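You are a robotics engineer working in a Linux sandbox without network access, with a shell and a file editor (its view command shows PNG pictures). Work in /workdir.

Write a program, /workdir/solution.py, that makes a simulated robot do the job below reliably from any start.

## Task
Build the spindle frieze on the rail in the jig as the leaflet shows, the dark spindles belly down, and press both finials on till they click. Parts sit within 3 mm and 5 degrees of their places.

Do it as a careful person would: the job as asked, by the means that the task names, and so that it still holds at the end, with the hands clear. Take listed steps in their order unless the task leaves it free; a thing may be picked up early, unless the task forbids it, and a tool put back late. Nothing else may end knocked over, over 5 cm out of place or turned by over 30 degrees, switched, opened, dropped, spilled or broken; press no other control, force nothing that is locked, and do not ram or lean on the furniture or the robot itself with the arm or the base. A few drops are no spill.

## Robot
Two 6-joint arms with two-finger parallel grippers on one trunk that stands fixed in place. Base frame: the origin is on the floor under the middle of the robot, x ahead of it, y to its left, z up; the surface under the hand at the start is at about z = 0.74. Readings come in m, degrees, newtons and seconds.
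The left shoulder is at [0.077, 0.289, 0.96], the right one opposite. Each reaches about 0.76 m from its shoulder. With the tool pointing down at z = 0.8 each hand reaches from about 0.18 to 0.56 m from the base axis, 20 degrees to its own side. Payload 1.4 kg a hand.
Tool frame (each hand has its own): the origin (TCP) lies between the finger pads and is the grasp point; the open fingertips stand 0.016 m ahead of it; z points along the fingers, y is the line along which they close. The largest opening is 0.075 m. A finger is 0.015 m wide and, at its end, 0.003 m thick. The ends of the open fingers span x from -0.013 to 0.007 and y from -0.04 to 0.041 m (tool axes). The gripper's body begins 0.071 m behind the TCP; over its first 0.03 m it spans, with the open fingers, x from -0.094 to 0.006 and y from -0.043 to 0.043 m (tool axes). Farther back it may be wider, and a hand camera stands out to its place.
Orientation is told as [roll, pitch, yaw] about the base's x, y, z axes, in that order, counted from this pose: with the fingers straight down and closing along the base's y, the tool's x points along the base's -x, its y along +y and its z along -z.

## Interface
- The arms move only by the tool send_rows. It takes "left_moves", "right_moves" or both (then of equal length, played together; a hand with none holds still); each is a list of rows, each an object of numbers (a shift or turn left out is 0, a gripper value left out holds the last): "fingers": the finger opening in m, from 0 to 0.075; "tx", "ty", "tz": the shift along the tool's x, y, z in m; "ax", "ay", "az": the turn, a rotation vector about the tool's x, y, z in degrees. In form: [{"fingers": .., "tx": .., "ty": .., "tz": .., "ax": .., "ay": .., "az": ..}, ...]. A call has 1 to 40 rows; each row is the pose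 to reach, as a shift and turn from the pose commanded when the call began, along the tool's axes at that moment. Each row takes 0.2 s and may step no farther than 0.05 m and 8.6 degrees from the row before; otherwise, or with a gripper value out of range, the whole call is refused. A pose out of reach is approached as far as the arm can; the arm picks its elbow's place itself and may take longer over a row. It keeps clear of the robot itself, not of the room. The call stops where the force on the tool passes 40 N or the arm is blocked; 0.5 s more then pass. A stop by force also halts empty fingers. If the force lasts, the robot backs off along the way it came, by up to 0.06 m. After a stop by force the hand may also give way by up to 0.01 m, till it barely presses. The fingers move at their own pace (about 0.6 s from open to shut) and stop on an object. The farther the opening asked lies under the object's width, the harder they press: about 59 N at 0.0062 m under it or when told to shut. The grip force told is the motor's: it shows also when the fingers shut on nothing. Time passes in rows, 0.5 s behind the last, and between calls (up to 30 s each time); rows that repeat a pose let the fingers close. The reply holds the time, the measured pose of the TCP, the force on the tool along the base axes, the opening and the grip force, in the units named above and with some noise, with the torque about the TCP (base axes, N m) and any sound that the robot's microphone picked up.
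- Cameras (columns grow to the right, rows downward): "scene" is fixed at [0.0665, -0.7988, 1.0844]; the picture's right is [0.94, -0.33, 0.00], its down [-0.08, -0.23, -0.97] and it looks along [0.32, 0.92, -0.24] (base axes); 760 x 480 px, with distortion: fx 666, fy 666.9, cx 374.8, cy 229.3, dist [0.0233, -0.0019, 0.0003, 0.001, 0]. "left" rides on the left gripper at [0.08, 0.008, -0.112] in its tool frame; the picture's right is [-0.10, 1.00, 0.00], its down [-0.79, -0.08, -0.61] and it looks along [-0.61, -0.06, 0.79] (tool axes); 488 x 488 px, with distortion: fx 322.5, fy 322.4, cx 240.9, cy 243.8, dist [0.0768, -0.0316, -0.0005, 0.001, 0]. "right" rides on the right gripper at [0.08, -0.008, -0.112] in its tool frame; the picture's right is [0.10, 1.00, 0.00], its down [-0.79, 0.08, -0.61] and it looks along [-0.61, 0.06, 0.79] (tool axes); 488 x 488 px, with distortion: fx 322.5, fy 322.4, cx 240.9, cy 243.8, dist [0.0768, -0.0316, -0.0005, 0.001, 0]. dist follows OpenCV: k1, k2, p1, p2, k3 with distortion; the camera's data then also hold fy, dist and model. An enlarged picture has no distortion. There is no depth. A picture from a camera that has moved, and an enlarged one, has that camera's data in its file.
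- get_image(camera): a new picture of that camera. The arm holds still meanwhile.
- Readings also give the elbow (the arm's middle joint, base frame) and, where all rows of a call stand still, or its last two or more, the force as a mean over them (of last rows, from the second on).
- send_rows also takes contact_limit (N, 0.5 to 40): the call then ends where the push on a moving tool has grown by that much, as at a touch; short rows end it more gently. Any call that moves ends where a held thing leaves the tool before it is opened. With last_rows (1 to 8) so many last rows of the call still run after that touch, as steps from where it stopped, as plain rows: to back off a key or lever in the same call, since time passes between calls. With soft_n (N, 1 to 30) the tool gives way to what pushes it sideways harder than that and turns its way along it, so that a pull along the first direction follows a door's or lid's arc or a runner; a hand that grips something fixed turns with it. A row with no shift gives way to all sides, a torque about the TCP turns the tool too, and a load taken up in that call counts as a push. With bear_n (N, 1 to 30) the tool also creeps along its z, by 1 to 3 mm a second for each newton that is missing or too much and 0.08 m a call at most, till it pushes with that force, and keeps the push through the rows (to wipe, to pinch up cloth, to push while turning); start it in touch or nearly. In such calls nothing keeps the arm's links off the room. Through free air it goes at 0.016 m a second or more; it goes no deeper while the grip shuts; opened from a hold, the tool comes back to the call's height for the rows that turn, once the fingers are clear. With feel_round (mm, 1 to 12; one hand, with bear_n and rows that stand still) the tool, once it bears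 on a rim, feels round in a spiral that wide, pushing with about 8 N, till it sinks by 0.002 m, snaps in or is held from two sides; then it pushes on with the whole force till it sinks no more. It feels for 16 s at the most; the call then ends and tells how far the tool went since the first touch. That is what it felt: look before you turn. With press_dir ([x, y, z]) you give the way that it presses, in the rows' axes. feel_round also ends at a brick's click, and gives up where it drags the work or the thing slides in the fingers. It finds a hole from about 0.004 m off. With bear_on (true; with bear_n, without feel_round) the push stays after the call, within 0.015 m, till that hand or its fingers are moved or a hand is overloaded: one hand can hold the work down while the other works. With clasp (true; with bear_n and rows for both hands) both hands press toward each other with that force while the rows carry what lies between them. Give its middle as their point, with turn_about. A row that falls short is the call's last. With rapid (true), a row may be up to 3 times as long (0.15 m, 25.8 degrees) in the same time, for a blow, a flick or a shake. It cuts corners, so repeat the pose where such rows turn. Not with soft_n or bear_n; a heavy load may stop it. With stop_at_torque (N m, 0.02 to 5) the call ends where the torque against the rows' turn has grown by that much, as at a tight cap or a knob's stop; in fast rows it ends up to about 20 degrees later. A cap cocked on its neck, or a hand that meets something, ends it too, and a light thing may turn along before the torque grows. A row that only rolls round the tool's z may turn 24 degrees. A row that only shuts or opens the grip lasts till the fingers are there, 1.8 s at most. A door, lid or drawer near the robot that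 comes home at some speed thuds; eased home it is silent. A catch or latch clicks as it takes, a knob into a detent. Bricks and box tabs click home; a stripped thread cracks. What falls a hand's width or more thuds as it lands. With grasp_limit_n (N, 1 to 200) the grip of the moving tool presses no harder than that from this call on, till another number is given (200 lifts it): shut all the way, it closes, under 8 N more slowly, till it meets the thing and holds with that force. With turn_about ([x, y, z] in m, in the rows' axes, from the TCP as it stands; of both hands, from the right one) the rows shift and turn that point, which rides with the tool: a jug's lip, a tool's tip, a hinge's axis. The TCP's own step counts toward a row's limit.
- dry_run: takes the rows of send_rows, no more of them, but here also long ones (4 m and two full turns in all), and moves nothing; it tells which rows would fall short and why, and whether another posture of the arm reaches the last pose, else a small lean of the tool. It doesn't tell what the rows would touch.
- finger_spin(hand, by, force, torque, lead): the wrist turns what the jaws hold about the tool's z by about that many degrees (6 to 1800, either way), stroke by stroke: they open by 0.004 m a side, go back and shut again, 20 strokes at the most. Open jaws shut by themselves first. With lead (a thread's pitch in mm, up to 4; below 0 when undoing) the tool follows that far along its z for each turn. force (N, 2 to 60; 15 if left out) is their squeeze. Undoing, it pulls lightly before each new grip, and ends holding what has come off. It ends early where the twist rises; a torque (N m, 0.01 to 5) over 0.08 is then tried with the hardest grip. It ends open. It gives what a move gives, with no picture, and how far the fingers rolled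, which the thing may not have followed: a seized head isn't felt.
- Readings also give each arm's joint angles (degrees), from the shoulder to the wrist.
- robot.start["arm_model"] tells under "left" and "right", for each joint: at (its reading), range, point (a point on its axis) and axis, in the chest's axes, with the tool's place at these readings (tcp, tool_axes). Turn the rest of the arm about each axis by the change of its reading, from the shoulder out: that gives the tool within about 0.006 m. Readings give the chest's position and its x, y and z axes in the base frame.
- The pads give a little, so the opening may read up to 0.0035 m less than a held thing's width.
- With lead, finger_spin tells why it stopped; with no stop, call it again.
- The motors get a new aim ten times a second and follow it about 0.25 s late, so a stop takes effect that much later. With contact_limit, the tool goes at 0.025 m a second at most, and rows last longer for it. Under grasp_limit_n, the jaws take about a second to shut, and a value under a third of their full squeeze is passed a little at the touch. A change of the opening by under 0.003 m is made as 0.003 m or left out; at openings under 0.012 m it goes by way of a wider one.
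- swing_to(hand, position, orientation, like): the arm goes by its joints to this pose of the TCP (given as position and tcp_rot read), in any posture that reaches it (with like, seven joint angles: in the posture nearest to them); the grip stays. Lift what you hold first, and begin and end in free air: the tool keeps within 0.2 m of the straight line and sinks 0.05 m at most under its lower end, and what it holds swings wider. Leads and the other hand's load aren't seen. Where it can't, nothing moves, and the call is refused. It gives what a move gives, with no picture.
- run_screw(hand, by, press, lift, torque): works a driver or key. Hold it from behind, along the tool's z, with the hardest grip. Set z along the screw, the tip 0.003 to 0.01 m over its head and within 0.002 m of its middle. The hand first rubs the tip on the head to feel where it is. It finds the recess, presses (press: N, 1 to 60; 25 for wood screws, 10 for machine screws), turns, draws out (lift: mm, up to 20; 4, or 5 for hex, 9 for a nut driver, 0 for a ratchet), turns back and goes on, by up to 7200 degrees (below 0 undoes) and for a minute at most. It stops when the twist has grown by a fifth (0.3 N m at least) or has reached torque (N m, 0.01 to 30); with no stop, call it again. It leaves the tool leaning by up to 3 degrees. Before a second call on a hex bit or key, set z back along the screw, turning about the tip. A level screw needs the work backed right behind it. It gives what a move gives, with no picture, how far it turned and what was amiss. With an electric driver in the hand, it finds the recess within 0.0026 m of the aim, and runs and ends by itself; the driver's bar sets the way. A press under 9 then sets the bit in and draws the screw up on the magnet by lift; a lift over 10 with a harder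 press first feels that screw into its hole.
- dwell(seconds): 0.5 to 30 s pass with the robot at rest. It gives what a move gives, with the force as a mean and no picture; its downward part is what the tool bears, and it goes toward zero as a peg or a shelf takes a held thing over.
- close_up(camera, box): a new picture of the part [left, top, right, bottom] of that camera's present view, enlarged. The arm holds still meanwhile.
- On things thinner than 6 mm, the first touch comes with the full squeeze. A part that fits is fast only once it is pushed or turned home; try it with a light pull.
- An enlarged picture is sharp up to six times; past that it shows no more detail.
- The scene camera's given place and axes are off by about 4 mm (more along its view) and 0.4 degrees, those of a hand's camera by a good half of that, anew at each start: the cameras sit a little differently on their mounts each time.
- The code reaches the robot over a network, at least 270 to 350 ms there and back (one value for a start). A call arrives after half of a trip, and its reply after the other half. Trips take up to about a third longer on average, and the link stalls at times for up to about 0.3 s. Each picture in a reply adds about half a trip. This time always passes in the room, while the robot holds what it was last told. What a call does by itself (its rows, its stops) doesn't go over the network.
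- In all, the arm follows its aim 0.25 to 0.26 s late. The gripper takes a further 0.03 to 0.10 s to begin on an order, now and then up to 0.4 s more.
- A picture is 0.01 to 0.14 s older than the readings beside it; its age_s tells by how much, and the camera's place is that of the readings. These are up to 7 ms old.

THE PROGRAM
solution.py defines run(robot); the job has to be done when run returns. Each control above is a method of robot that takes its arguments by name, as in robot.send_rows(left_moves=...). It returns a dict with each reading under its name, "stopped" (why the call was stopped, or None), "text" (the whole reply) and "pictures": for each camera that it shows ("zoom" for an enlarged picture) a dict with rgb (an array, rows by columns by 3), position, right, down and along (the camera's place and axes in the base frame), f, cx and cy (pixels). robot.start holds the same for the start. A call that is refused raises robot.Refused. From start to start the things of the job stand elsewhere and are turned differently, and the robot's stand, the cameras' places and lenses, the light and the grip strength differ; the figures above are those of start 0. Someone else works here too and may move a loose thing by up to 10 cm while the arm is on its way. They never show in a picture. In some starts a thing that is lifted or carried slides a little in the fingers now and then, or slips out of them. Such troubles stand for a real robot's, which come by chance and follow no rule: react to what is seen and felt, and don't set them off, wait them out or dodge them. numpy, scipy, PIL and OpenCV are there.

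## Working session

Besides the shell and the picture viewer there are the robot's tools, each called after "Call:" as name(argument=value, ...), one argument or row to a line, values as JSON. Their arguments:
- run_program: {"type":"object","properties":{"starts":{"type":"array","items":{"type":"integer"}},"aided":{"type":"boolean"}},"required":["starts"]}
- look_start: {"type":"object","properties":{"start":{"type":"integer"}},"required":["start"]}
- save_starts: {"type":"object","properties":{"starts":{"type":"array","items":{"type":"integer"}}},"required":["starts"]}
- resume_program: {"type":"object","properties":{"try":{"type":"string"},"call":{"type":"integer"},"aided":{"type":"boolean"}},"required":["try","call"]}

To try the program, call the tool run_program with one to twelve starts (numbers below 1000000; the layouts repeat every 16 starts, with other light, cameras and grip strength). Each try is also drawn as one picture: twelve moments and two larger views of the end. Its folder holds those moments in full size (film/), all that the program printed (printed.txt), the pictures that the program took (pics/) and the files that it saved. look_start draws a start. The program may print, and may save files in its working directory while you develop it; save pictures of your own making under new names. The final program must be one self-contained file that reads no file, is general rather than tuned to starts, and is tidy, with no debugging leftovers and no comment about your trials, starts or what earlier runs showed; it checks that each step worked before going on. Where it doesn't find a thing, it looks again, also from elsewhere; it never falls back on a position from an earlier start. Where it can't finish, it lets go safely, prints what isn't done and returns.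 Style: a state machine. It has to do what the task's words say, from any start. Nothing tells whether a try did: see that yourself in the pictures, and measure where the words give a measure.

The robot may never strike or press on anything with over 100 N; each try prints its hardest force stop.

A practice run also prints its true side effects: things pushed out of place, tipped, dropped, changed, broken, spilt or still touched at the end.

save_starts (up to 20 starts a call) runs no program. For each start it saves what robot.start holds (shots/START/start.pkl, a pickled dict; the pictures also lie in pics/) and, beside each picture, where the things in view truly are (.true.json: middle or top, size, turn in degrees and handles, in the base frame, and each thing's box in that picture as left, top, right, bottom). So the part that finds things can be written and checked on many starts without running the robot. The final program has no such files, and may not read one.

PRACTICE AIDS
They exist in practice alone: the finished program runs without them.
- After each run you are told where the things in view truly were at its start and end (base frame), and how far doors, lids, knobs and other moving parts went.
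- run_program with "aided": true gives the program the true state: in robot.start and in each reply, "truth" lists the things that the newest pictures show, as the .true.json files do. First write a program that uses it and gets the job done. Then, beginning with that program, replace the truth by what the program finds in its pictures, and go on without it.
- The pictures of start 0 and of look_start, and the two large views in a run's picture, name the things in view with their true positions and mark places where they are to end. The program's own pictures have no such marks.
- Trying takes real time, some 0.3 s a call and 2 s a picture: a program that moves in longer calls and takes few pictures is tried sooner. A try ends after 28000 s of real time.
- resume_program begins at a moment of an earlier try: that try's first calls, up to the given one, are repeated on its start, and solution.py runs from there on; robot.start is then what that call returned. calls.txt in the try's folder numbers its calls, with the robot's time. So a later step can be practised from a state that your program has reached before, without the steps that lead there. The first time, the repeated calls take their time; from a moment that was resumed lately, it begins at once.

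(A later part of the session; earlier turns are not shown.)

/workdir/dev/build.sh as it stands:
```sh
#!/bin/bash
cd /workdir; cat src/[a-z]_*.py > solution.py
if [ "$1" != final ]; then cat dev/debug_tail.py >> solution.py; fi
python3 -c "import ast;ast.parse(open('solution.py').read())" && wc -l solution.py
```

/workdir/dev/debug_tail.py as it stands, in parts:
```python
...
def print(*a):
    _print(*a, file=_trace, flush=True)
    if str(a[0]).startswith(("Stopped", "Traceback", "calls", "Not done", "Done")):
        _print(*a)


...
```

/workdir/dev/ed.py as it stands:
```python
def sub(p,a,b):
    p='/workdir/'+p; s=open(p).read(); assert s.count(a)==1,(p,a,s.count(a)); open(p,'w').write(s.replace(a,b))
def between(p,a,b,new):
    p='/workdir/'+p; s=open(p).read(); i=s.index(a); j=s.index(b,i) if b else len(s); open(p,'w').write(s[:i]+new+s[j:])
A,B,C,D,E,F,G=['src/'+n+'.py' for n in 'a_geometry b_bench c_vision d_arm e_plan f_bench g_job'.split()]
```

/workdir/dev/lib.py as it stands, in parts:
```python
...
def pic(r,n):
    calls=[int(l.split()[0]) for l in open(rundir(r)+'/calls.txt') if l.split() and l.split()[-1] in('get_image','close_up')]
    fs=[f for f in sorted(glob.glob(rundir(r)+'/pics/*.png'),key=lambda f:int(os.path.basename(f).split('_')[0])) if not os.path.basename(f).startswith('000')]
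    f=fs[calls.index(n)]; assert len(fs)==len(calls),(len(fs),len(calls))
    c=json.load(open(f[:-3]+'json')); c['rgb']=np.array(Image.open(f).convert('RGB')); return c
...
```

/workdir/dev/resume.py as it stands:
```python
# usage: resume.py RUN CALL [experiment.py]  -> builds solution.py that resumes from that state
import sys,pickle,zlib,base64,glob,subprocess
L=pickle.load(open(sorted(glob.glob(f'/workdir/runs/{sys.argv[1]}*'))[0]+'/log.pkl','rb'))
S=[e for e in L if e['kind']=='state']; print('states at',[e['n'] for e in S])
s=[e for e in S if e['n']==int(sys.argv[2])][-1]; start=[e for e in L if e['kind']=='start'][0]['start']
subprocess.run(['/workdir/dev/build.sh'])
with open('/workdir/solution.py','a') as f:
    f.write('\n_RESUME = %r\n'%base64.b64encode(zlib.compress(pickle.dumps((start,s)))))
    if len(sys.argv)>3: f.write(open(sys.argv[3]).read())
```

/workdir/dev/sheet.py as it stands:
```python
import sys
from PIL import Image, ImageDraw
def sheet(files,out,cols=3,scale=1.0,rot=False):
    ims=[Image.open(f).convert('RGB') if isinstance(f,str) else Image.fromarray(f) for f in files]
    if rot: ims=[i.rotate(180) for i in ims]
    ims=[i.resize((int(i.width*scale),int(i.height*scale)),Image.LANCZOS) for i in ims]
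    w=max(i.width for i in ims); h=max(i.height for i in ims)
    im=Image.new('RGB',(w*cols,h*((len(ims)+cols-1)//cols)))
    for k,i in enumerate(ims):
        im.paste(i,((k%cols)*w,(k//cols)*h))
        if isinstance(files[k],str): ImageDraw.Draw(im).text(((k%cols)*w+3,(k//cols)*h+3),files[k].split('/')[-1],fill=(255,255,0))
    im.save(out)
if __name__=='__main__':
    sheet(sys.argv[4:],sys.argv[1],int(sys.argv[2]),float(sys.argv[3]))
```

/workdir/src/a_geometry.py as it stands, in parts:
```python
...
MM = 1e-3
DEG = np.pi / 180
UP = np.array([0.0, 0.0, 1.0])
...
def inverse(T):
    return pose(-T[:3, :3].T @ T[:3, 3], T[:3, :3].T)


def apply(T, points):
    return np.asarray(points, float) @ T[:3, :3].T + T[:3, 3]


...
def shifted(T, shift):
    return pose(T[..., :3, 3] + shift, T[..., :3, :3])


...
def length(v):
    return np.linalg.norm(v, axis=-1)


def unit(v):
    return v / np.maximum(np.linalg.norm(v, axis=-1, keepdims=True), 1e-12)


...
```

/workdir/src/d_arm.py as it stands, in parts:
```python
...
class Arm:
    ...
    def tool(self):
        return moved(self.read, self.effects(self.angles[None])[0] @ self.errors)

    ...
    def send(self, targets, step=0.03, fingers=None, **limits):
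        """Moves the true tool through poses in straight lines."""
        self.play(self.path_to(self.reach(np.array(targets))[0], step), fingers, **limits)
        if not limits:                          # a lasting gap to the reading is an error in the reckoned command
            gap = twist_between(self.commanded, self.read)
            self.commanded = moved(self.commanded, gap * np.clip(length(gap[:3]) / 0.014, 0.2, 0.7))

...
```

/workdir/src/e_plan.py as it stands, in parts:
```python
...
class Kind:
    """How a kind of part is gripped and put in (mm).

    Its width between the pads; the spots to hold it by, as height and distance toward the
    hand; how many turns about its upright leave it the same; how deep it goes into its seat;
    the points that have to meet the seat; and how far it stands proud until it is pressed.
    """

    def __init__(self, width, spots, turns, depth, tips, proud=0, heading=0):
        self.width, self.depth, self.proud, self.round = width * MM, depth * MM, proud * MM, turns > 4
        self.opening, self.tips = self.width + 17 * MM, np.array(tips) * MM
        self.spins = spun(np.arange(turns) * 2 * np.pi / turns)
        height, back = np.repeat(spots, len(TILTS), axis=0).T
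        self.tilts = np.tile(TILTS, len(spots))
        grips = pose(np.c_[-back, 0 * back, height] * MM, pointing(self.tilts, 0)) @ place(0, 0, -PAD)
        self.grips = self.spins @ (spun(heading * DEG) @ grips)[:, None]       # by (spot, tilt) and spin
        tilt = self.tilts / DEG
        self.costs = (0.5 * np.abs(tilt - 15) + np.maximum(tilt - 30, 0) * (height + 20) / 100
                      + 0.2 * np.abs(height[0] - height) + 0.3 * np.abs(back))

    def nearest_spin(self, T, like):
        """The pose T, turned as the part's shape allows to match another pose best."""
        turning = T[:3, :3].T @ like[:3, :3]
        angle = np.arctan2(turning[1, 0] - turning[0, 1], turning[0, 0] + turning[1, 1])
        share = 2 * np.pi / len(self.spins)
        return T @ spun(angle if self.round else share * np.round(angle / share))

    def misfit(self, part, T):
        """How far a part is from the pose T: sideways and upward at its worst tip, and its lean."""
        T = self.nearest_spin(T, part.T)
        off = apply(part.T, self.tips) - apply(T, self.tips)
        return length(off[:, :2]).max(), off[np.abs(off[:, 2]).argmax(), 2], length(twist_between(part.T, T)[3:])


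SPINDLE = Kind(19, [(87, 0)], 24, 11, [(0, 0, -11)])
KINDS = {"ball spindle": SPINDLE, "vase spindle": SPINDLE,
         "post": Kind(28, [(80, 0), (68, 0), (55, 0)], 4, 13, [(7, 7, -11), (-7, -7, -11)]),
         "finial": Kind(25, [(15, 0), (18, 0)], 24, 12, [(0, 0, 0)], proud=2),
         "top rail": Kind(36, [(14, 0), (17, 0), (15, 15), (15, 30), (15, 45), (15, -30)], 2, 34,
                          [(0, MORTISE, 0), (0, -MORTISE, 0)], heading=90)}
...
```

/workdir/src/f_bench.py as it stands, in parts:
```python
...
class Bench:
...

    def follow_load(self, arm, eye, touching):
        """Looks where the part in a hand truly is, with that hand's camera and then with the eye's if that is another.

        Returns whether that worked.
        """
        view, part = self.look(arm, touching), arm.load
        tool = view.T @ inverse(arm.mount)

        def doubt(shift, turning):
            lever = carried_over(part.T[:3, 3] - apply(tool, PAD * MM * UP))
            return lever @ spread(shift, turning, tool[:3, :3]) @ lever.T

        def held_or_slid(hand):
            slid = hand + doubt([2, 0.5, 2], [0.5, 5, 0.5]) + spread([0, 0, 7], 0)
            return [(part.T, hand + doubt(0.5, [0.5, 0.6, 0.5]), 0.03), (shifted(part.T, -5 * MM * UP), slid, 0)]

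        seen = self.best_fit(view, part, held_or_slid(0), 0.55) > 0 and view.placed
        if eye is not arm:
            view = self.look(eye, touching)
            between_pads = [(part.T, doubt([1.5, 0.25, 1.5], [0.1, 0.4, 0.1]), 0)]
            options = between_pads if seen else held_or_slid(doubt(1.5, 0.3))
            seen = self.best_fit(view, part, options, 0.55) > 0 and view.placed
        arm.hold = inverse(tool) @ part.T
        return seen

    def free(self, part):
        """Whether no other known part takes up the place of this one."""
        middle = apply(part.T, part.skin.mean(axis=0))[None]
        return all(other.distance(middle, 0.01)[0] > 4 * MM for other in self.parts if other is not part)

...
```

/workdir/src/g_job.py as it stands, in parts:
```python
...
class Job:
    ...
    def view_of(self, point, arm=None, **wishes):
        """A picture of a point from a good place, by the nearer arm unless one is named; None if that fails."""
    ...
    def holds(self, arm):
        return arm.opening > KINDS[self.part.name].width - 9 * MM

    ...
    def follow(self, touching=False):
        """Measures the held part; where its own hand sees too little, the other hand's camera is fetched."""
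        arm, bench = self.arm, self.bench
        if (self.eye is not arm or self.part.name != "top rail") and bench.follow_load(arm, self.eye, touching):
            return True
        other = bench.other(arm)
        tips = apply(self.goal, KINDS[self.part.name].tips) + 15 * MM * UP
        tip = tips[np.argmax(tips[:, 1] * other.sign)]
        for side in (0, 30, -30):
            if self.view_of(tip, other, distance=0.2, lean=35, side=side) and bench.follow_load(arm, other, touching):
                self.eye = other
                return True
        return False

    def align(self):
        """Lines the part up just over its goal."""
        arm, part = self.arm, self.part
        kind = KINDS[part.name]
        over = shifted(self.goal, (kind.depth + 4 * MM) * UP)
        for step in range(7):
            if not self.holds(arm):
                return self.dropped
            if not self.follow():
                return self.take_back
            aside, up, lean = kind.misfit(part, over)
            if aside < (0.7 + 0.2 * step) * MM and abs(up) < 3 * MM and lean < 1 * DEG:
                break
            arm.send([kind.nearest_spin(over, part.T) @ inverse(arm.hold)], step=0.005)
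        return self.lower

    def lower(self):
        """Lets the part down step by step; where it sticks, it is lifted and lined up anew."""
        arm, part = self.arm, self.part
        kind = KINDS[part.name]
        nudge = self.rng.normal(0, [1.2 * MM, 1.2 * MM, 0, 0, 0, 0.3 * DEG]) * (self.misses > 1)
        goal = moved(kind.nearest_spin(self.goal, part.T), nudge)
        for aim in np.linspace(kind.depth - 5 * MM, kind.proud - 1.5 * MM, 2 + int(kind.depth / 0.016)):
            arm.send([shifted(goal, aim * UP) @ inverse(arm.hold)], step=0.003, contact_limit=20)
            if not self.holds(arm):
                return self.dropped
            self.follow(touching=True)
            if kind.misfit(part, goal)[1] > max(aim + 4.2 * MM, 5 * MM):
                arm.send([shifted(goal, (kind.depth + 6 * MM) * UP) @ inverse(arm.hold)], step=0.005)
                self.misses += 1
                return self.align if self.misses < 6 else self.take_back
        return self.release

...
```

```bash
cd /workdir; sed -n '/^LIFT/,/^CHECK/p' runs/014_start32/trace.txt | cut -c1-150 | awk '/^CHECK/{exit} {print}'; head -3 runs/014_start32/calls.txt; ls runs/014_start32/pics | head -3
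```

```text
LIFT 181 width 35.7
    fit 183 l top rail [1.0, 1.0] moved [-0.5 -0.  -0.1 -0.  -0.  -0. ] err [-0.5 -1.8  1.1]
CARRY 183 
ALIGN 184 
   !! camera not placed, picture 187 14 0.71
    fit 187 l top rail [0.99, 0.99] moved [-0.   0.1 -0.2  0.2 -0.  -0. ] err [ 0.4 -2.6 -0.6]
    fit 188 r top rail [0.94, 0.96] moved [ 0.5  3.6 -0.1 -0.2  0.8  0.2] err [ 1.   1.1 -0.7]
      misfit 3.5 up 7.6 lean 0.8
   !! camera not placed, picture 190 13 0.92
    fit 190 l top rail [0.99, 0.99] moved [-0.7  0.1  0.2  0.2  0.  -0.1] err [ 0.7  0.6 -0.3]
    fit 191 r top rail [0.99, 0.99] moved [ 1.   0.2 -0.2 -0.1  0.   0.3] err [ 1.7  0.8 -0.5]
      misfit 1.9 up -2.3 lean 0.8
   !! camera not placed, picture 193 14 0.86
    fit 193 l top rail [1.0, 1.0] moved [-1.   0.1  0.2  0.2  0.  -0.3] err [ 0.5  0.9 -0.5]
    fit 194 r top rail [0.98, 0.97] moved [ 1.2  0.   0.1 -0.2  0.1  0.3] err [ 1.7  1.  -0.4]
      misfit 2.2 up -0.5 lean 0.3
   !! camera not placed, picture 196 15 0.67
    fit 196 l top rail [0.99, 0.99] moved [-1.2  0.   0.   0.1 -0.  -0.3] err [ 0.5  0.9 -0.3]
    fit 197 r top rail [0.97, 0.97] moved [ 1.  -0.2  0.  -0.1  0.   0.3] err [ 1.6  0.7 -0.3]
      misfit 2.5 up -0.5 lean 0.3
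   !! camera not placed, picture 199 15 0.73
    fit 199 l top rail [0.99, 0.99] moved [-1.1  0.1 -0.1  0.2 -0.  -0.3] err [ 0.5  1.8 -0.4]
    fit 200 r top rail [0.97, 0.97] moved [ 0.9 -0.2  0.1 -0.2  0.1  0.3] err [ 1.5  1.6 -0.3]
      misfit 2.7 up -0.4 lean 0.3
   !! camera not placed, picture 202 14 0.86
    fit 202 l top rail [1.0, 1.0] moved [-1.   0.1 -0.1  0.2 -0.  -0.3] err [ 0.9  1.3 -0.5]
    fit 203 r top rail [0.97, 0.97] moved [ 0.6 -0.5 -0.2 -0.2 -0.   0.1] err [ 1.5  0.8 -0.7]
      misfit 2.7 up -0.8 lean 0.4
   !! camera not placed, picture 205 14 0.86
    fit 205 l top rail [1.0, 1.0] moved [-0.6  0.1  0.1  0.2  0.  -0.2] err [ 0.9  1.7 -0.7]
    fit 206 r top rail [0.99, 0.98] moved [ 0.3 -0.3 -0.2 -0.2  0.   0.1] err [ 1.2  1.3 -0.9]
      misfit 2.0 up -1.0 lean 0.2
LOWER 207 
   !! camera not placed, picture 209 10 0.9
    fit 209 l top rail [1.0, 1.0] moved [-0.3  0.1  0.2  0.2  0.  -0.1] err [ 1.4  1.9 -0.5]
    fit 210 r top rail [0.93, 0.94] moved [ 0.2 -0.5 -0.3 -0.3 -0.2  0.1] err [ 1.6  1.5 -0.8]
      misfit 1.6 up 29.2 lean 0.1
   !! camera not placed, picture 212 8 0.62
    fit 212 l top rail [1.0, 1.0] moved [-0.2  0.1  0.4  0.3  0.  -0.1] err [ 1.8  1.2 -0.8]
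    fit 213 r top rail [0.96, 0.96] moved [-0.7 -0.5  0.2 -0.3 -0.  -0. ] err [ 1.1  0.8 -0.5]
      misfit 2.5 up 21.7 lean 0.2
   !! camera not placed, picture 215 12 0.58
    fit 215 l top rail [0.99, 0.99] moved [ 0.7 -0.  -0.2 -0.1 -0.   0. ] err [ 1.4  1.4 -2. ]
    fit 216 r top rail [0.95, 0.95] moved [-0.8 -1.2  1.8 -0.5  0.  -0. ] err [ 0.7  0.3 -0.1]
      misfit 8.3 up 22.6 lean 2.2
ALIGN 217 
   !! camera not placed, picture 218 11 0.73
    fit 218 l top rail [0.99, 1.0] moved [ 0.8 -0.  -1.4 -0.  -0.1  0.1] err [ 1.2 -0.4 -0.1]
    fit 219 r top rail [0.99, 0.99] moved [ 0.2  1.8 -0.4  0.1  0.2 -0.1] err [ 1.5  1.4 -0.5]
      misfit 0.8 up 1.6 lean 0.1
   !! camera not placed, picture 221 13 0.69
    fit 221 l top rail [0.99, 0.99] moved [-0.3  0.1 -0.   0.3 -0.  -0. ] err [ 0.1  0.2 -1.3]
    fit 222 r top rail [0.98, 0.98] moved [ 1.   1.   0.2 -0.3  0.1  0.3] err [ 1.2  1.3 -1.1]
      misfit 0.8 up 2.1 lean 0.2
LOWER 222 
   !! camera not placed, picture 224 8 1.0
    fit 224 l top rail [1.0, 1.0] moved [-1.   0.  -0.   0.1 -0.  -0.3] err [ 0.5  1.6 -0.4]
    fit 225 r top rail [0.94, 0.95] moved [ 0.2  0.  -0.1  0.   0.1  0.3] err [ 0.7  1.6 -0.5]
      misfit 2.9 up 29.7 lean 0.6
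   !! camera not placed, picture 227 7 0.71
    fit 227 l top rail [1.0, 1.0] moved [-0.2  0.   0.1  0.   0.  -0.3] err [ 0.9  1.5 -0.7]
    fit 228 r top rail [0.97, 0.97] moved [ 0.   0.4 -0.1 -0.3 -0.2  0.2] err [ 0.9  1.9 -0.8]
      misfit 1.9 up 21.4 lean 0.2
   !! camera not placed, picture 230 3 0.67
    fit 230 l top rail [1.0, 1.0] moved [ 0.   0.4  0.3  1.3  0.  -0.2] err [ 0.3  1.5 -1. ]
    fit 231 r top rail [0.99, 0.99] moved [ 0.7 -1.8  1.2  0.  -0.   0.1] err [ 1.  -0.3  0.1]
      misfit 2.5 up 21.6 lean 2.4
ALIGN 232 
   !! camera not placed, picture 233 13 0.38
    fit 233 l top rail [0.99, 1.0] moved [-0.7 -0.  -1.1 -0.1 -0.1 -0.1] err [2.5 2.2 0.3]
    fit 234 r top rail [0.97, 0.97] moved [-0.4 -0.4 -0.7  0.1  0.1 -0. ] err [ 2.1  1.8 -0.4]
      misfit 2.5 up -3.2 lean 0.7
   !! camera not placed, picture 236 15 0.33
    fit 236 l top rail [1.0, 1.0] moved [ 0.3  0.1  0.4  0.2  0.  -0. ] err [ 1.9  1.2 -1.6]
    fit 237 r top rail [0.98, 0.99] moved [-0.2 -0.1  0.3 -0.3 -0.   0. ] err [ 1.7  1.2 -1.3]
      misfit 1.2 up 2.9 lean 0.5
   !! camera not placed, picture 239 13 0.62
    fit 239 l top rail [0.99, 1.0] moved [ 0.2  0.1 -0.3  0.2 -0.  -0. ] err [ 1.5  1.6 -1.2]
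    fit 240 r top rail [0.99, 0.99] moved [-0.4  0.1 -0.  -0.2  0.   0. ] err [ 1.1  0.7 -1.2]
      misfit 1.6 up 2.3 lean 0.6
   !! camera not placed, picture 242 16 0.56
    fit 242 l top rail [1.0, 1.0] moved [ 0.4  0.1 -0.   0.3  0.  -0. ] err [ 1.5  0.8 -1.2]
    fit 243 r top rail [0.98, 0.99] moved [-0.3 -0.1  0.5 -0.3 -0.  -0. ] err [ 1.2  0.8 -0.7]
      misfit 1.7 up 1.9 lean 0.4
   !! camera not placed, picture 245 15 0.4
    fit 245 l top rail [1.0, 1.0] moved [ 0.4  0.1 -0.4  0.2 -0.   0.1] err [ 1.7  1.  -0.7]
    fit 246 r top rail [0.98, 0.98] moved [-0.3 -0.   0.3 -0.2  0.  -0.1] err [ 1.4  1.  -0.3]
      misfit 1.3 up 1.4 lean 0.4
LOWER 246 
   !! camera not placed, picture 248 9 0.33
    fit 248 l top rail [0.99, 0.99] moved [ 0.3  0.  -0.2  0.1 -0.   0.1] err [ 2.3  1.6 -0.3]
    fit 249 r top rail [0.91, 0.91] moved [-1.2 -0.3 -0.1 -0.   0.1  0. ] err [ 1.1  1.3 -0.4]
      misfit 2.6 up 29.3 lean 0.9
   !! camera not placed, picture 251 6 0.33
    fit 251 l top rail [1.0, 1.0] moved [ 1.1  0.   0.   0.1  0.  -0. ] err [ 1.6  1.6 -0.5]
    fit 252 r top rail [0.97, 0.97] moved [-1.  -0.5 -0.  -0.2 -0.  -0. ] err [ 0.6  1.2 -0.5]
      misfit 1.2 up 19.0 lean 0.5
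   !! camera not placed, picture 254 3 0.67
    fit 254 l top rail [1.0, 1.0] moved [1.  0.  0.  0.1 0.  0. ] err [ 1.5  0.5 -1. ]
    fit 255 r top rail [0.96, 0.96] moved [-0.6 -0.1  0.3 -0.  -0.   0. ] err [ 0.9  0.4 -0.7]
      misfit 1.1 up 9.0 lean 0.6
   !! camera not placed, picture 257 2 1.0
    fit 257 l top rail [1.0, 1.0] moved [ 0.6  0.  -0.2  0.  -0.  -0. ] err [ 1.3  0.7 -1. ]
    fit 258 r top rail [0.92, 0.92] moved [-0.3  0.5  0.3  0.  -0.2  0.1] err [ 0.9  1.2 -0.7]
      misfit 1.4 up -1.0 lean 0.5
RELEASE 258 
1 3.0 s send_rows
2 6.8 s send_rows
3 7.1 s get_image
207_left.json
207_left.png
209_left.json
```

```bash
cd /workdir; ls runs/014_start32/pics/*.png | xargs -n1 basename | sort -n | head -12 | tr '\n' ' '; ls runs/014_start32/pics/*.png | wc -l; awk '$1>174 && /get_image/' runs/014_start32/calls.txt | wc -l; python3 - <<'E'
import re
p='/workdir/dev/lib.py'; s=open(p).read()
s=s.replace("f=fs[calls.index(n)]; assert len(fs)==len(calls),(len(fs),len(calls))","f=fs[calls.index(n)-len(calls)]")
open(p,'w').write(s)
E
python3 dev/lib.py 014_start32 183 187 188 216
```

```text
207_left.png 209_left.png 211_left.png 214_left.png 217_left.png 220_right.png 221_left.png 222_right.png 224_left.png 225_right.png 228_left.png 229_right.png 90
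89
```

View /workdir/pics/a.png

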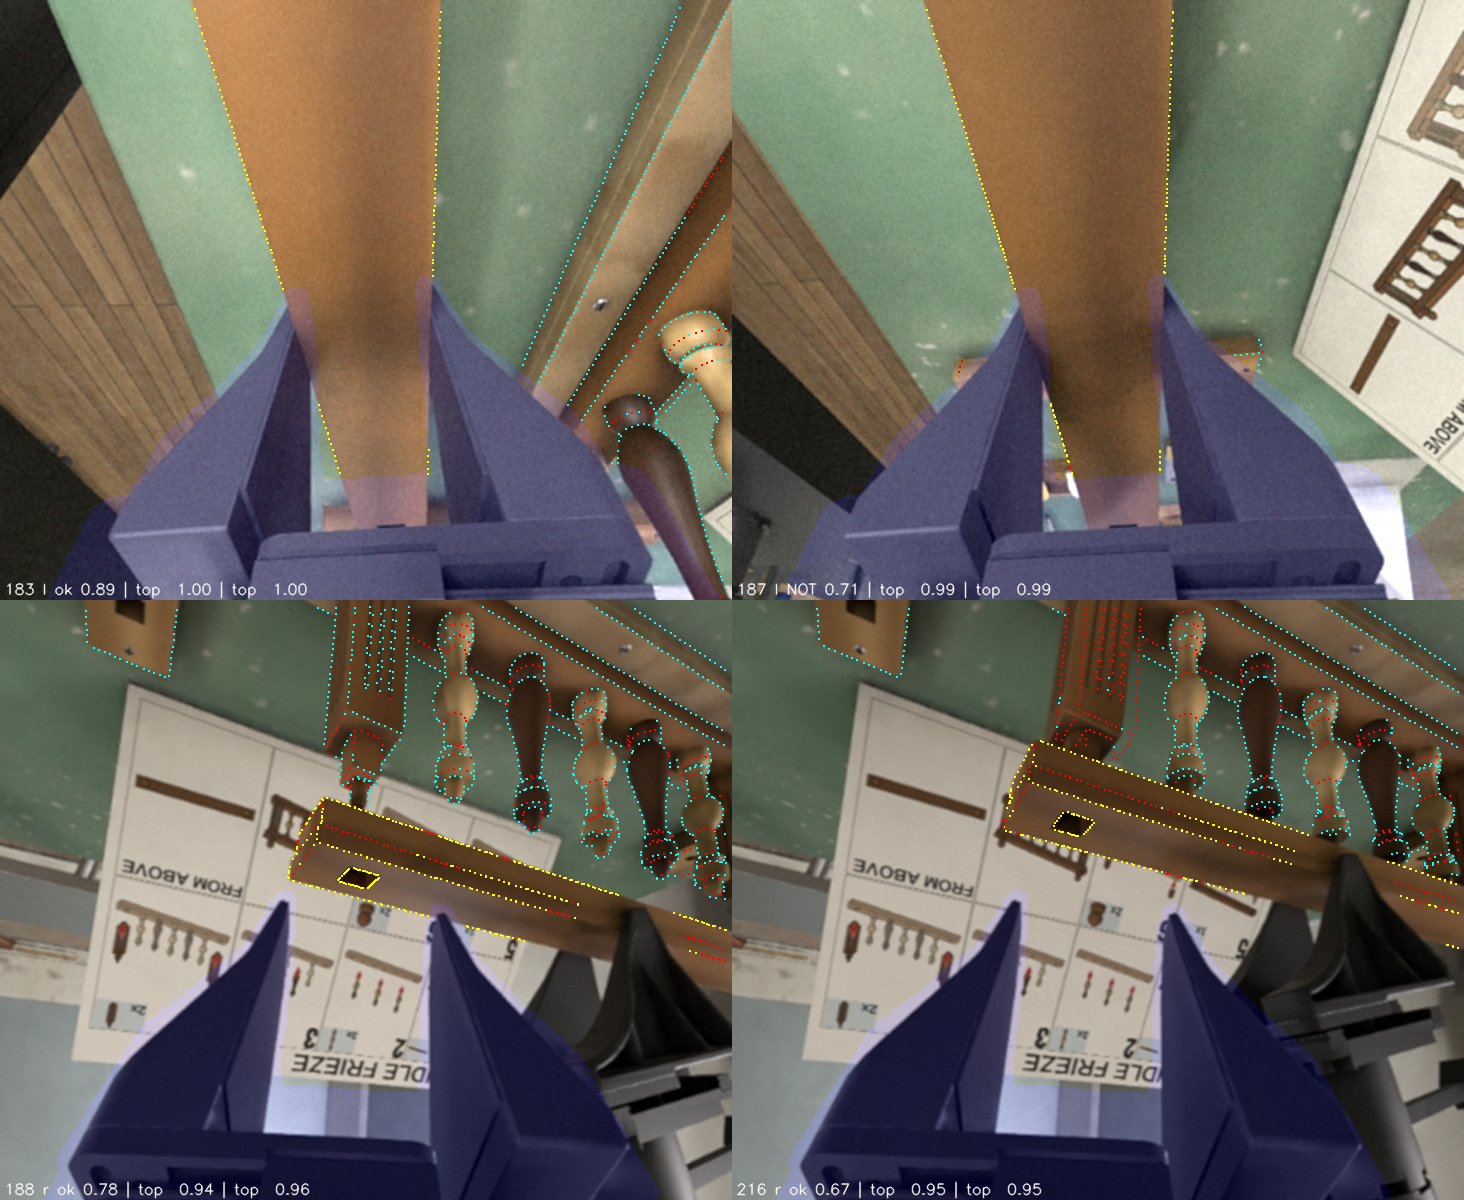

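```bash
cd /workdir/dev; python3 - <<'E'
from ed import *
old=open('/workdir/src_old2/f_bench.py').read()
between(F,'    def follow_load','    def free(',old[old.index('    def follow_load'):old.index('    def free(')])
E
cat > x_views.py <<'E'


def _experiment(job):
    state = job.choose
    while state != job.align:
        state = state()
    arm, bench, part = job.arm, job.bench, job.part
    other, hold = bench.other(arm), arm.hold
    tips = apply(job.goal, KINDS[part.name].tips) + 15 * MM * UP
    tip = tips[np.argmax(tips[:, 1] * other.sign)]
    arm.send([shifted(job.goal, 42 * MM * UP) @ inverse(arm.hold)], step=0.005)
    def show(tag):
        d = (apply(part.T, KINDS[part.name].tips) - apply(shifted(job.goal, 42 * MM * UP), KINDS[part.name].tips)) / MM
        order = np.argsort(-apply(part.T, KINDS[part.name].tips)[:, 1] * other.sign)
        print("VIEW", tag, "near", d[order[0]], "far", d[order[1]])
    show("arm only")
    for dist, lean, side, inward in [(0.2, 35, 0, 0), (0.2, 20, 0, 0), (0.2, 10, 0, 0), (0.2, 0, 0, 0), (0.2, 5, 30, 0), (0.2, 5, -30, 0), (0.26, 5, 0, 0.03), (0.2, 20, -30, 0), (0.2, 20, 30, 0), (0.2, 35, -30, 0), (0.2, 35, 30, 0), (0.26, 35, 0, 0.05), (0.2, 50, 0, 0)]:
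        v = job.view_of(tip - [0, inward * other.sign, 0], other, distance=dist, lean=lean, side=side)
        if v is None:
            continue
        arm.hold = hold; part.T = arm.tool() @ hold
        bench.follow_load(arm, other, False); bench.follow_load(arm, other, False)
        ray = unit(tip - v.T[:3, 3])
        show("%d %s ray %s dist %.0f" % (job.robot.calls, (dist, lean, side), np.round(ray * 10), length(tip - v.T[:3, 3]) / MM))
E
python3 resume.py 013_start32 174 x_views.py
```

```text
1718 solution.py
states at [18, 45, 65, 83, 103, 121, 151, 169, 174, 293, 298, 329, 360, 375, 396, 409, 414]
```

Call:
resume_program(
  try="013_start32",
  call=174,
  aided=true,
)

```text
start 32: the program ran to its end; ended at 435 s after 65 calls; force stops 0; side effects: frieze head is still touched; picture: runs/015_start32/film.png
truly, at the start (base frame, m): top rail middle [0.291, 0.031, 0.751], turned 96.0 degrees; ball spindle middle [0.345, 0.265, 0.81], turned -90.0 degrees; vase spindle middle [0.29, 0.265, 0.81], turned -90.0 degrees; ball spindle middle [0.4, 0.265, 0.81], turned -90.0 degrees; vase spindle middle [0.455, 0.265, 0.81], turned -90.0 degrees; ball spindle middle [0.51, 0.265, 0.81], turned -90.0 degrees; end post middle [0.435, -0.275, 0.82], turned -90.0 degrees; end post middle [0.5, -0.275, 0.82], turned -90.0 degrees; acorn finial middle [0.309, -0.281, 0.778], turned -87.0 degrees; acorn finial middle [0.38, -0.269, 0.778], turned -103.0 degrees; bottom rail middle [0.41, -0.005, 0.763], turned -90.0 degrees; lift crank wheel middle [0.28, 0.71, 1.017], turned to -0.0 degrees (shut 0.0, open 2880.0); leaflet middle [0.666, -0.064, 0.873], turned -88.0 degrees; lift brake lever middle [0.459, 0.765, 0.805], turned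 to -0.0 degrees (shut 0.0, open 25.0)
truly, at the end (base frame, m): top rail middle [0.407, -0.004, 0.926], turned 90.0 degrees; ball spindle middle [0.409, -0.109, 0.824], turned -120.0 degrees; vase spindle middle [0.409, -0.057, 0.824], turned -120.0 degrees; ball spindle middle [0.409, -0.005, 0.824], turned -135.0 degrees; vase spindle middle [0.409, 0.047, 0.824], turned -135.0 degrees; end post middle [0.409, -0.161, 0.834], turned 0.0 degrees; acorn finial middle [0.309, -0.281, 0.778], turned -87.0 degrees; acorn finial middle [0.38, -0.269, 0.778], turned -103.0 degrees; bottom rail middle [0.41, -0.005, 0.763], turned -90.0 degrees; leaflet middle [0.666, -0.064, 0.873], turned -88.0 degrees; dead bolt middle [0.475, -0.494, 0.748], turned -90.0 degrees; copper lever middle [0.401, -0.515, 0.755], turned -90.0 degrees; latch bolt middle [0.535, -0.5, 0.747], turned -90.0 degrees
truly, parts that move: lift crank wheel turns from 0 (shut) to 2880 (open) degrees: -0 at the start, -0 to -0 on the way, -0 at the end; lift brake lever turns from 0 (shut) to 25 (open) degrees: -0 at the start, -0 to -0 on the way, -0 at the end
calls 239 real 97 cpu 25
```

```bash
cd /workdir; grep -B1 "^VIEW\|Trace\|Error" runs/015_start32/trace.txt | grep -v "^--" | sed 's/moved \[.*\] err/err/' | cut -c1-170
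```

```text
CARRY 185 
VIEW arm only near [-1.4  0.2 -1.8] far [-1.3  0.2 -1.7]
    fit 191 r top rail [1.0, 1.0] err [ 2.   0.7 -0.8]
VIEW 191 (0.2, 35, 0) ray [ 7.  3. -6.] dist 202 near [-3.1  1.7 -2.6] far [-1.5  1.7 -2.9]
    fit 195 r top rail [0.98, 0.98] err [ 2.4  0.9 -1. ]
VIEW 195 (0.2, 20, 0) ray [ 7.  1. -8.] dist 201 near [-2.5  1.9 -3. ] far [-1.3  1.9 -3. ]
    fit 199 r top rail [0.98, 0.98] err [ 2.4  0.9 -1.8]
VIEW 199 (0.2, 10, 0) ray [ 6.  1. -8.] dist 201 near [-2.3  1.9 -2.8] far [-1.4  1.9 -2.7]
    fit 203 r top rail [0.97, 0.98] err [ 2.5  1.  -1.8]
VIEW 203 (0.2, 0, 0) ray [ 6.  1. -8.] dist 201 near [-2.3  2.  -2.7] far [-1.2  2.  -2.8]
    fit 207 r top rail [0.92, 0.94] err [ 1.9  1.1 -1. ]
VIEW 207 (0.2, 5, 30) ray [ 5.  6. -6.] dist 200 near [-2.4  2.1 -2.3] far [-2.2  2.1 -1.6]
    fit 211 r top rail [0.94, 0.93] err [ 1.5  0.6 -1.2]
VIEW 211 (0.2, 5, -30) ray [ 7. -1. -8.] dist 200 near [-1.6  1.7 -2.8] far [-1.9  1.7 -1.6]
    fit 215 r top rail [1.0, 1.0] err [ 1.3  1.2 -0.7]
VIEW 215 (0.26, 5, 0) ray [ 8.  3. -6.] dist 251 near [-1.6  2.2 -2. ] far [-2.3  2.2 -1.4]
    fit 219 r top rail [0.88, 0.88] err [ 1.6  0.7 -1.1]
VIEW 219 (0.2, 20, -30) ray [ 6. -1. -8.] dist 200 near [-1.8  1.7 -2.4] far [-1.4  1.7 -1.9]
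    fit 223 r top rail [0.93, 0.94] err [ 1.   1.1 -0.2]
VIEW 223 (0.2, 20, 30) ray [ 5.  6. -6.] dist 201 near [-2.2  2.2 -1.5] far [-2.3  2.2 -0.8]
    fit 227 r top rail [0.92, 0.92] err [ 1.5  0.7 -0.5]
VIEW 227 (0.2, 35, -30) ray [ 8. -1. -6.] dist 200 near [-1.8  1.7 -1.8] far [-1.6  1.7 -1.2]
    fit 231 r top rail [0.94, 0.93] err [ 0.9  1.  -0.1]
VIEW 231 (0.2, 35, 30) ray [ 5.  6. -6.] dist 202 near [-2.3  2.  -1.3] far [-2.3  2.  -0.9]
    fit 235 r top rail [0.95, 0.95] err [ 1.4  1.4 -0.2]
VIEW 235 (0.26, 35, 0) ray [ 8.  3. -5.] dist 243 near [-1.3  2.4 -1.4] far [-2.4  2.4 -1. ]
    fit 239 r top rail [0.93, 0.93] err [ 1.2  1.8 -0. ]
VIEW 239 (0.2, 50, 0) ray [ 8.  4. -4.] dist 203 near [-1.7  2.8 -1.2] far [-2.4  2.8 -0.8]
```

```bash
cd /workdir; cat dev/t20.py; python3 dev/t20.py 013_start32 190 268 2>&1 | cut -c1-200
```

```text
from lib import *
L=log(sys.argv[1]); a,b=int(sys.argv[2]),int(sys.argv[3])
st=pickle.load(open('/workdir/shots/%d/start.pkl'%(int(sys.argv[1].split('start')[1])%16),'rb'))
class R: start=st
arms={s:Arm(R,s) for s in('left','right')}
cmd={s:readpose(st,s) for s in arms}
for e in L:
    if e['kind']=='call' and e['name']=='send_rows':
        kw=e['kw']; h='left' if 'left_moves' in kw else 'right'; rows=kw[h+'_moves']; r=e['reply']; row=rows[-1]
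        cmd[h]=cmd[h]@pose([row.get(k,0) for k in('tx','ty','tz')],turn(np.radians([row.get(k,0) for k in('ax','ay','az')])))
        rd=readpose(r,h)
        if r['stopped']: cmd[h]=rd
        if a<=e['n']<=b:
            ch=arms[h].chain; q=np.radians(r[h+'_joint angles'])[JOINTS]
            T,J=ch.forward(q[None]); tw=twist_between(rd,cmd[h]); 
            qc=ch.solve(moved(T,tw[None]),q[None],8)[0][0]
            F=np.r_[r.get(h+'_mean force',r[h+'_force']),r[h+'_wrist_torque']]
            print(e['n'],h[0],len(rows),'t',r['t'],'cmd-read',tw[:3]/MM,tw[3:]/DEG,'q',q/DEG,'dq',(qc-q)/DEG,'tau',-J[0].T@F,'F',F[:3])
190 l 15 t 354.9 cmd-read [  53.91 -360.53   10.59] [-1.12  0.01 -0.22] q [ 41.9  41.2  55.2  71.4  78.7 -47.9] dq [ 17.39  73.15 -35.2   16.6   -2.45  16.93] tau [-0.03 -1.41 -1.84 -1.24  0.03 -0.18]
191 r 9 t 357.7 cmd-read [-16.77 -38.74  -1.42] [ 0.16  0.08 -0.09] q [ 20.8 -10.7 114.7  42.2  88.8   2.4] dq [-7.43 -6.03  4.79  1.61 -4.21 -6.02] tau [ 0.14  0.24  0.22  0.07 -0.06 -0.01] F [-0.05 
194 l 4 t 361.2 cmd-read [  54.25 -361.03   11.89] [-1.06 -0.57  0.07] q [ 42.   40.8  57.7  69.1  78.8 -47.8] dq [ 17.62  73.17 -37.7   18.9   -1.89  17.29] tau [ 0.08 -0.22  0.55  0.79 -0.04  0.1 ] 
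196 l 3 t 363.7 cmd-read [  54.53 -361.51   12.69] [-1.01 -0.36 -0.08] q [ 42.2  40.2  58.9  68.1  79.  -47.7] dq [ 17.61  73.42 -38.9   19.9   -1.9   17.07] tau [ 0.14 -0.2   0.86  1.15 -0.06  0.19] 
198 l 3 t 366.3 cmd-read [  53.38 -360.5    10.3 ] [-1.13 -0.05 -0.11] q [ 42.5  40.5  57.7  68.7  79.5 -47.6] dq [ 17.38  73.21 -37.7   19.3   -2.21  16.82] tau [ 0.12 -1.5  -2.09 -1.43 -0.04 -0.19] 
200 l 3 t 368.9 cmd-read [  53.88 -360.57   10.77] [-1.12 -0.09  0.07] q [ 42.6  40.5  58.   68.6  79.5 -47.6] dq [ 17.34  73.21 -38.    19.4   -2.22  16.92] tau [ 0.16 -0.45  0.16  0.49 -0.01  0.1 ] 
202 l 5 t 371.8 cmd-read [  54.41 -361.18   12.68] [-1.33 -0.29  0.18] q [ 42.6  40.4  60.5  66.5  79.5 -47.6] dq [ 17.39  73.62 -40.5   21.5   -2.07  17.04] tau [ 0.12 -0.25  1.    1.29 -0.03  0.2 ] 
204 l 6 t 375.1 cmd-read [  54.48 -360.46    9.31] [-1.07 -0.09  0.05] q [ 42.6  40.1  62.6  64.1  79.5 -47.5] dq [ 17.3   74.8  -42.6   23.9   -1.74  16.81] tau [ 0.07  2.07  2.39  1.34 -0.05  0.26] 
206 l 6 t 378.4 cmd-read [  53.67 -358.65    5.5 ] [-0.15  0.51 -0.04] q [ 42.6  39.9  64.6  61.6  79.2 -47.3] dq [ 17.14  76.55 -44.6   26.4   -1.32  16.55] tau [0.1  4.24 2.81 0.54 0.17 0.05] F [ 0.
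208 l 8 t 382.0 cmd-read [  54.2  -360.55   10.06] [-0.69 -0.18  0.05] q [ 42.9  42.2  54.9  70.9  80.3 -47.4] dq [ 17.07  72.74 -34.9   17.1   -2.5   16.54] tau [-0.13 -1.47 -1.77 -1.13  0.1  -0.15] 
210 l 3 t 384.5 cmd-read [  54.02 -360.44   10.68] [-1.04 -0.37 -0.24] q [ 42.8  42.1  55.2  70.8  80.3 -47.4] dq [ 17.09  72.8  -35.2   17.2   -2.45  16.37] tau [ 0.06 -0.2   0.49  0.73 -0.01  0.13] 
212 l 5 t 387.4 cmd-read [  55.15 -360.72   12.18] [-1.31 -0.61 -0.14] q [ 42.8  41.9  57.9  68.6  80.3 -47.4] dq [ 17.23  72.72 -37.9   19.4   -2.4   16.53] tau [ 0.07 -0.14  1.13  1.39 -0.01  0.19] 
214 l 6 t 390.6 cmd-read [  54.2  -360.34   10.94] [-1.08 -0.54 -0.32] q [ 42.8  42.   59.9  66.4  80.3 -47.4] dq [ 17.36  73.03 -39.9   21.6   -2.24  16.45] tau [ 0.12 -0.28  0.39  0.63 -0.04  0.11] 
216 l 6 t 393.8 cmd-read [  53.17 -359.89   10.  ] [-0.82 -0.07 -0.18] q [ 42.7  41.8  62.2  63.7  80.3 -47.4] dq [ 17.37  73.89 -42.2   24.3   -2.14  16.54] tau [0.   2.09 2.48 1.52 0.1  0.19] F [ 4.
218 l 6 t 397.0 cmd-read [  53.23 -358.62    1.82] [ 0.01  0.47 -0.  ] q [ 42.7  41.2  63.9  61.7  80.1 -47.3] dq [ 16.64  76.8  -43.9   26.3   -1.2   16.16] tau [-0.    5.89  4.01  0.81  0.17  0.04] 
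220 l 10 t 400.9 cmd-read [  53.88 -359.73   10.84] [-0.78 -0.16  0.13] q [ 42.8  42.9  54.1  71.3  80.4 -47.4] dq [ 16.9   72.76 -34.1   16.7   -2.57  16.5 ] tau [ 0.02 -0.59 -0.23  0.12  0.02  0.04]
222 l 3 t 403.3 cmd-read [  54.58 -360.67   11.96] [-1.24 -0.45 -0.26] q [ 42.8  42.1  55.6  70.6  80.4 -47.4] dq [ 17.09  72.72 -35.6   17.4   -2.52  16.34] tau [ 0.05 -0.2   1.14  1.47 -0.02  0.17] 
224 l 3 t 405.7 cmd-read [  54.74 -360.41   12.67] [-1.27 -0.48 -0.22] q [ 42.8  42.1  55.6  70.6  80.4 -47.4] dq [ 17.05  72.7  -35.6   17.4   -2.5   16.36] tau [ 0.05 -1.19 -0.56  0.15  0.    0.02] 
226 l 5 t 408.5 cmd-read [  54.19 -360.41   11.77] [-1.16 -0.42 -0.14] q [ 43.   41.7  58.   68.5  80.4 -47.3] dq [ 17.21  72.77 -38.    19.5   -2.42  16.48] tau [ 0.04 -1.12 -0.84 -0.23 -0.01 -0.01] 
228 l 6 t 411.6 cmd-read [  52.5  -357.22   10.75] [-0.31 -0.11  0.1 ] q [ 43.1  41.6  60.4  65.4  80.  -47.3] dq [ 17.22  73.31 -40.4   22.6   -1.91  16.63] tau [0.23 0.96 1.85 1.59 0.05 0.21] F [ 4.
230 l 6 t 414.7 cmd-read [  52.58 -356.18    4.95] [ 0.73  0.32 -0.02] q [ 43.   41.2  62.2  63.2  79.7 -47.2] dq [ 17.18  75.01 -42.2   24.8   -1.39  16.43] tau [-0.01  3.87  2.78  0.81  0.31  0.05] 
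232 l 8 t 418.4 cmd-read [  54.83 -359.87   11.03] [-0.96 -0.35 -0.06] q [ 42.9  42.   55.4  71.   80.6 -47.4] dq [ 17.06  72.65 -35.4   17.    -2.53  16.44] tau [-0.03 -1.56 -1.9  -1.18  0.07 -0.18] 
234 l 3 t 421.1 cmd-read [  54.72 -359.93    9.71] [-1.15 -0.14 -0.01] q [ 43.   42.3  54.7  71.3  81.  -47.5] dq [ 16.89  72.66 -34.7   16.7   -2.78  16.3 ] tau [ 0.21 -1.51 -1.93 -1.29 -0.04 -0.14] 
236 l 6 t 424.3 cmd-read [  54.69 -360.04   10.33] [-1.19 -0.1   0.08] q [ 43.2  42.7  56.2  69.4  81.  -47.3] dq [ 16.88  72.5  -36.2   18.6   -2.87  16.3 ] tau [ 0.2  -0.29 -0.04  0.15 -0.07  0.05] 
238 l 6 t 427.7 cmd-read [  53.96 -361.1     8.77] [-1.11 -0.08 -0.03] q [ 43.1  42.6  58.3  67.4  80.9 -47.3] dq [ 17.14  72.77 -38.3   20.6   -2.8   16.4 ] tau [ 0.05  0.16 -0.42 -0.6  -0.   -0.1 ] 
240 l 6 t 431.1 cmd-read [  54.03 -362.05    0.36] [-1.    0.53 -0.2 ] q [ 43.1  41.8  60.2  65.8  81.2 -47.3] dq [ 16.97  74.96 -40.2   22.2   -2.79  16.08] tau [-0.14  7.48  4.91  0.57 -0.14  0.07] 
242 l 8 t 434.8 cmd-read [  54.69 -360.26   10.85] [-1.05  0.2   0.15] q [ 43.   42.8  54.2  71.4  81.  -47.3] dq [ 16.8   72.54 -34.2   16.6   -3.05  16.33] tau [-0.09 -1.46 -1.73 -1.06  0.06 -0.15] 
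244 l 3 t 437.4 cmd-read [  54.76 -361.24   12.61] [-1.2  -0.19 -0.05] q [ 42.7  42.   55.9  70.4  80.7 -47.5] dq [ 17.16  72.61 -35.9   17.6   -2.74  16.53] tau [-0.18 -0.05  1.34  1.62  0.05  0.2 ] 
246 l 3 t 440.1 cmd-read [  53.99 -360.51   11.25] [-1.09 -0.   -0.02] q [ 42.7  42.   55.3  70.7  80.7 -47.5] dq [ 17.1   72.69 -35.3   17.3   -2.74  16.52] tau [-0.27 -1.48 -1.84 -1.19  0.11 -0.16] 
248 l 6 t 443.3 cmd-read [  54.62 -361.06   10.94] [-1.15 -0.11 -0.06] q [ 42.8  42.4  56.8  69.1  80.7 -47.4] dq [ 17.15  72.6  -36.8   18.9   -2.81  16.47] tau [-0.09 -0.87 -0.93 -0.51  0.04 -0.08] 
250 l 6 t 446.6 cmd-read [  54.34 -361.45   11.3 ] [-1.36 -0.19 -0.17] q [ 42.9  42.5  58.9  67.   80.7 -47.3] dq [ 17.21  72.73 -38.9   21.    -2.79  16.4 ] tau [ 0.13 -0.26  0.6   0.83 -0.04  0.14] 
252 l 6 t 450.0 cmd-read [  54.01 -361.1    10.17] [-1.15 -0.14 -0.34] q [ 43.   42.6  60.7  64.8  80.7 -47.2] dq [ 17.21  73.19 -40.7   23.2   -2.58  16.21] tau [0.03 1.34 1.63 1.01 0.   0.14] F [ 2.
254 l 6 t 453.3 cmd-read [  53.44 -362.84    2.4 ] [-1.03  0.45 -0.41] q [ 43.2  42.1  62.1  63.6  81.2 -47. ] dq [ 16.08  75.9  -42.1   24.4   -1.8   15.46] tau [-0.1   6.3   4.25  0.66 -0.09  0.09] 
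256 l 10 t 457.3 cmd-read [  53.75 -360.71   10.82] [-1.12  0.44 -0.14] q [ 43.2  43.2  53.1  72.   81.1 -47. ] dq [ 16.61  72.58 -33.1   16.    -3.25  15.94] tau [ 0.28 -1.65 -1.9  -1.17 -0.1  -0.15]
258 l 3 t 459.8 cmd-read [  54.89 -360.81   12.51] [-1.32 -0.42 -0.36] q [ 42.9  42.7  54.6  71.3  80.6 -47.2] dq [ 16.89  72.69 -34.6   16.7   -2.7   16.09] tau [-0.27 -0.22  1.12  1.5   0.09  0.15] 
260 l 3 t 462.4 cmd-read [  54.03 -360.33   11.1 ] [-1.37 -0.15 -0.24] q [ 42.8  42.7  54.2  71.5  80.6 -47.3] dq [ 16.84  72.8  -34.2   16.5   -2.81  16.18] tau [-0.01 -1.28 -1.31 -0.69  0.02 -0.1 ] 
262 l 6 t 465.5 cmd-read [  54.61 -360.92   12.12] [-1.42 -0.29 -0.08] q [ 43.   42.6  56.6  69.3  80.8 -46.8] dq [ 17.01  72.53 -36.6   18.7   -2.82  16.34] tau [ 0.2  -0.19  0.68  0.91 -0.06  0.14] 
264 l 6 t 468.6 cmd-read [  53.65 -361.98    9.72] [-1.16 -0.07 -0.44] q [ 43.2  42.2  59.   67.   80.6 -46.7] dq [ 17.18  73.05 -39.    21.    -2.75  16.13] tau [ 0.25  2.16  2.52  1.41 -0.16  0.21] 
266 l 6 t 471.7 cmd-read [  54.01 -363.09    1.09] [-0.97  0.55 -0.42] q [ 43.2  41.3  61.1  65.2  81.  -46.6] dq [ 17.07  75.09 -41.1   22.8   -2.74  15.98] tau [-0.2   6.84  4.49  0.51 -0.17  0.08] 
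268 l 8 t 475.2 cmd-read [  53.57 -361.11   10.15] [-1.09  0.26 -0.29] q [ 43.   42.1  55.1  70.7  80.8 -46.7] dq [ 17.01  72.67 -35.1   17.3   -3.    16.18] tau [ 0.02 -1.71 -2.17 -1.44 -0.05 -0.23] 
```

```bash
cd /workdir/dev; python3 - <<'E'
from ed import *
sub(E,'''    the points that have to meet the seat; and how far it stands proud until it is pressed.
    """

    def __init__(self, width, spots, turns, depth, tips, proud=0, heading=0):
        self.width, self.depth, self.proud, self.round = width * MM, depth * MM, proud * MM, turns > 4
''','''    the points that have to meet the seat; and how far it stands proud until it is pressed.
    A part with several depths meets something at each of them, the deepest first.
    """

    def __init__(self, width, spots, turns, depths, tips, proud=0, heading=0):
        self.depths = np.array(depths) * MM
        self.width, self.depth, self.proud, self.round = width * MM, self.depths[0], proud * MM, turns > 4
''')
sub(E,'24, 11, [(0, 0, -11)]','24, [11], [(0, 0, -11)]')
sub(E,'4, 13, [(7','4, [13], [(7')
sub(E,'24, 12, [(0','24, [12], [(0')
sub(E,'2, 34,\n','2, [34, 22],\n')
between(G,'        over = shifted(self.goal, (kind.depth + 4 * MM) * UP)','    def lower','''        for depth in kind.depths:
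            over = shifted(self.goal, (depth + 4 * MM) * UP)
            for step in range(7):
                if not self.holds(arm):
                    return self.dropped
                if not self.follow():
                    return self.take_back
                aside, up, lean = kind.misfit(part, over)
                if aside < (0.7 + 0.2 * step) * MM and abs(up) < 3 * MM and lean < 1 * DEG:
                    break
                arm.send([kind.nearest_spin(over, part.T) @ inverse(arm.hold)], step=0.005)
        return self.lower

''')
sub(G,'np.linspace(kind.depth - 5 * MM, kind.proud - 1.5 * MM, 2 + int(kind.depth / 0.016))','np.linspace(kind.depths[-1] - 5 * MM, kind.proud - 1.5 * MM, 1 + len(kind.depths))')
sub(G,'                self.misses += 1\n','                self.eye, self.misses = arm, self.misses + 1\n')
sub(G,'for side in (0, 30, -30):\n            if self.view_of(tip','for side in np.roll([0, 30, -30], -self.misses):\n            if self.view_of(tip')
E
./build.sh; sed -n '/^APPROACH 2[6-9].*finial at -156/,$p;/^APPROACH 30.*finial at -156/,/^APPROACH 31/p' ../runs/013_start38/trace.txt | head -12 | cut -c1-150
```

```text
1721 solution.py
APPROACH 302 finial at -156 mm along the rail | right tilt 20 heading 15
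    fit 305 r finial [0.16] moved [0. 0. 0. 0. 0. 0.] err [-28.2   8.9   0. ]
MISSING 305 
CHOOSE 305 
HUNT 305 
    fit 307 r finial [0.9, 0.9, 0.9] moved  err [ 0.3 -0.5 -0. ]
CHOOSE 307 
APPROACH 307 finial at -156 mm along the rail | right tilt 20 heading 15
    fit 309 r finial [0.89] moved [ 0.   0.  -0.1 -0.  -0.1  0. ] err [ 0.2 -0.4 -0.1]
    fit 311 r finial [0.81] moved [ 0.7  0.1 -0.4 -0.  -0.   0. ] err [ 0.9 -0.3 -0.5]
CLOSE 311 
LIFT 312 width 24.3
```

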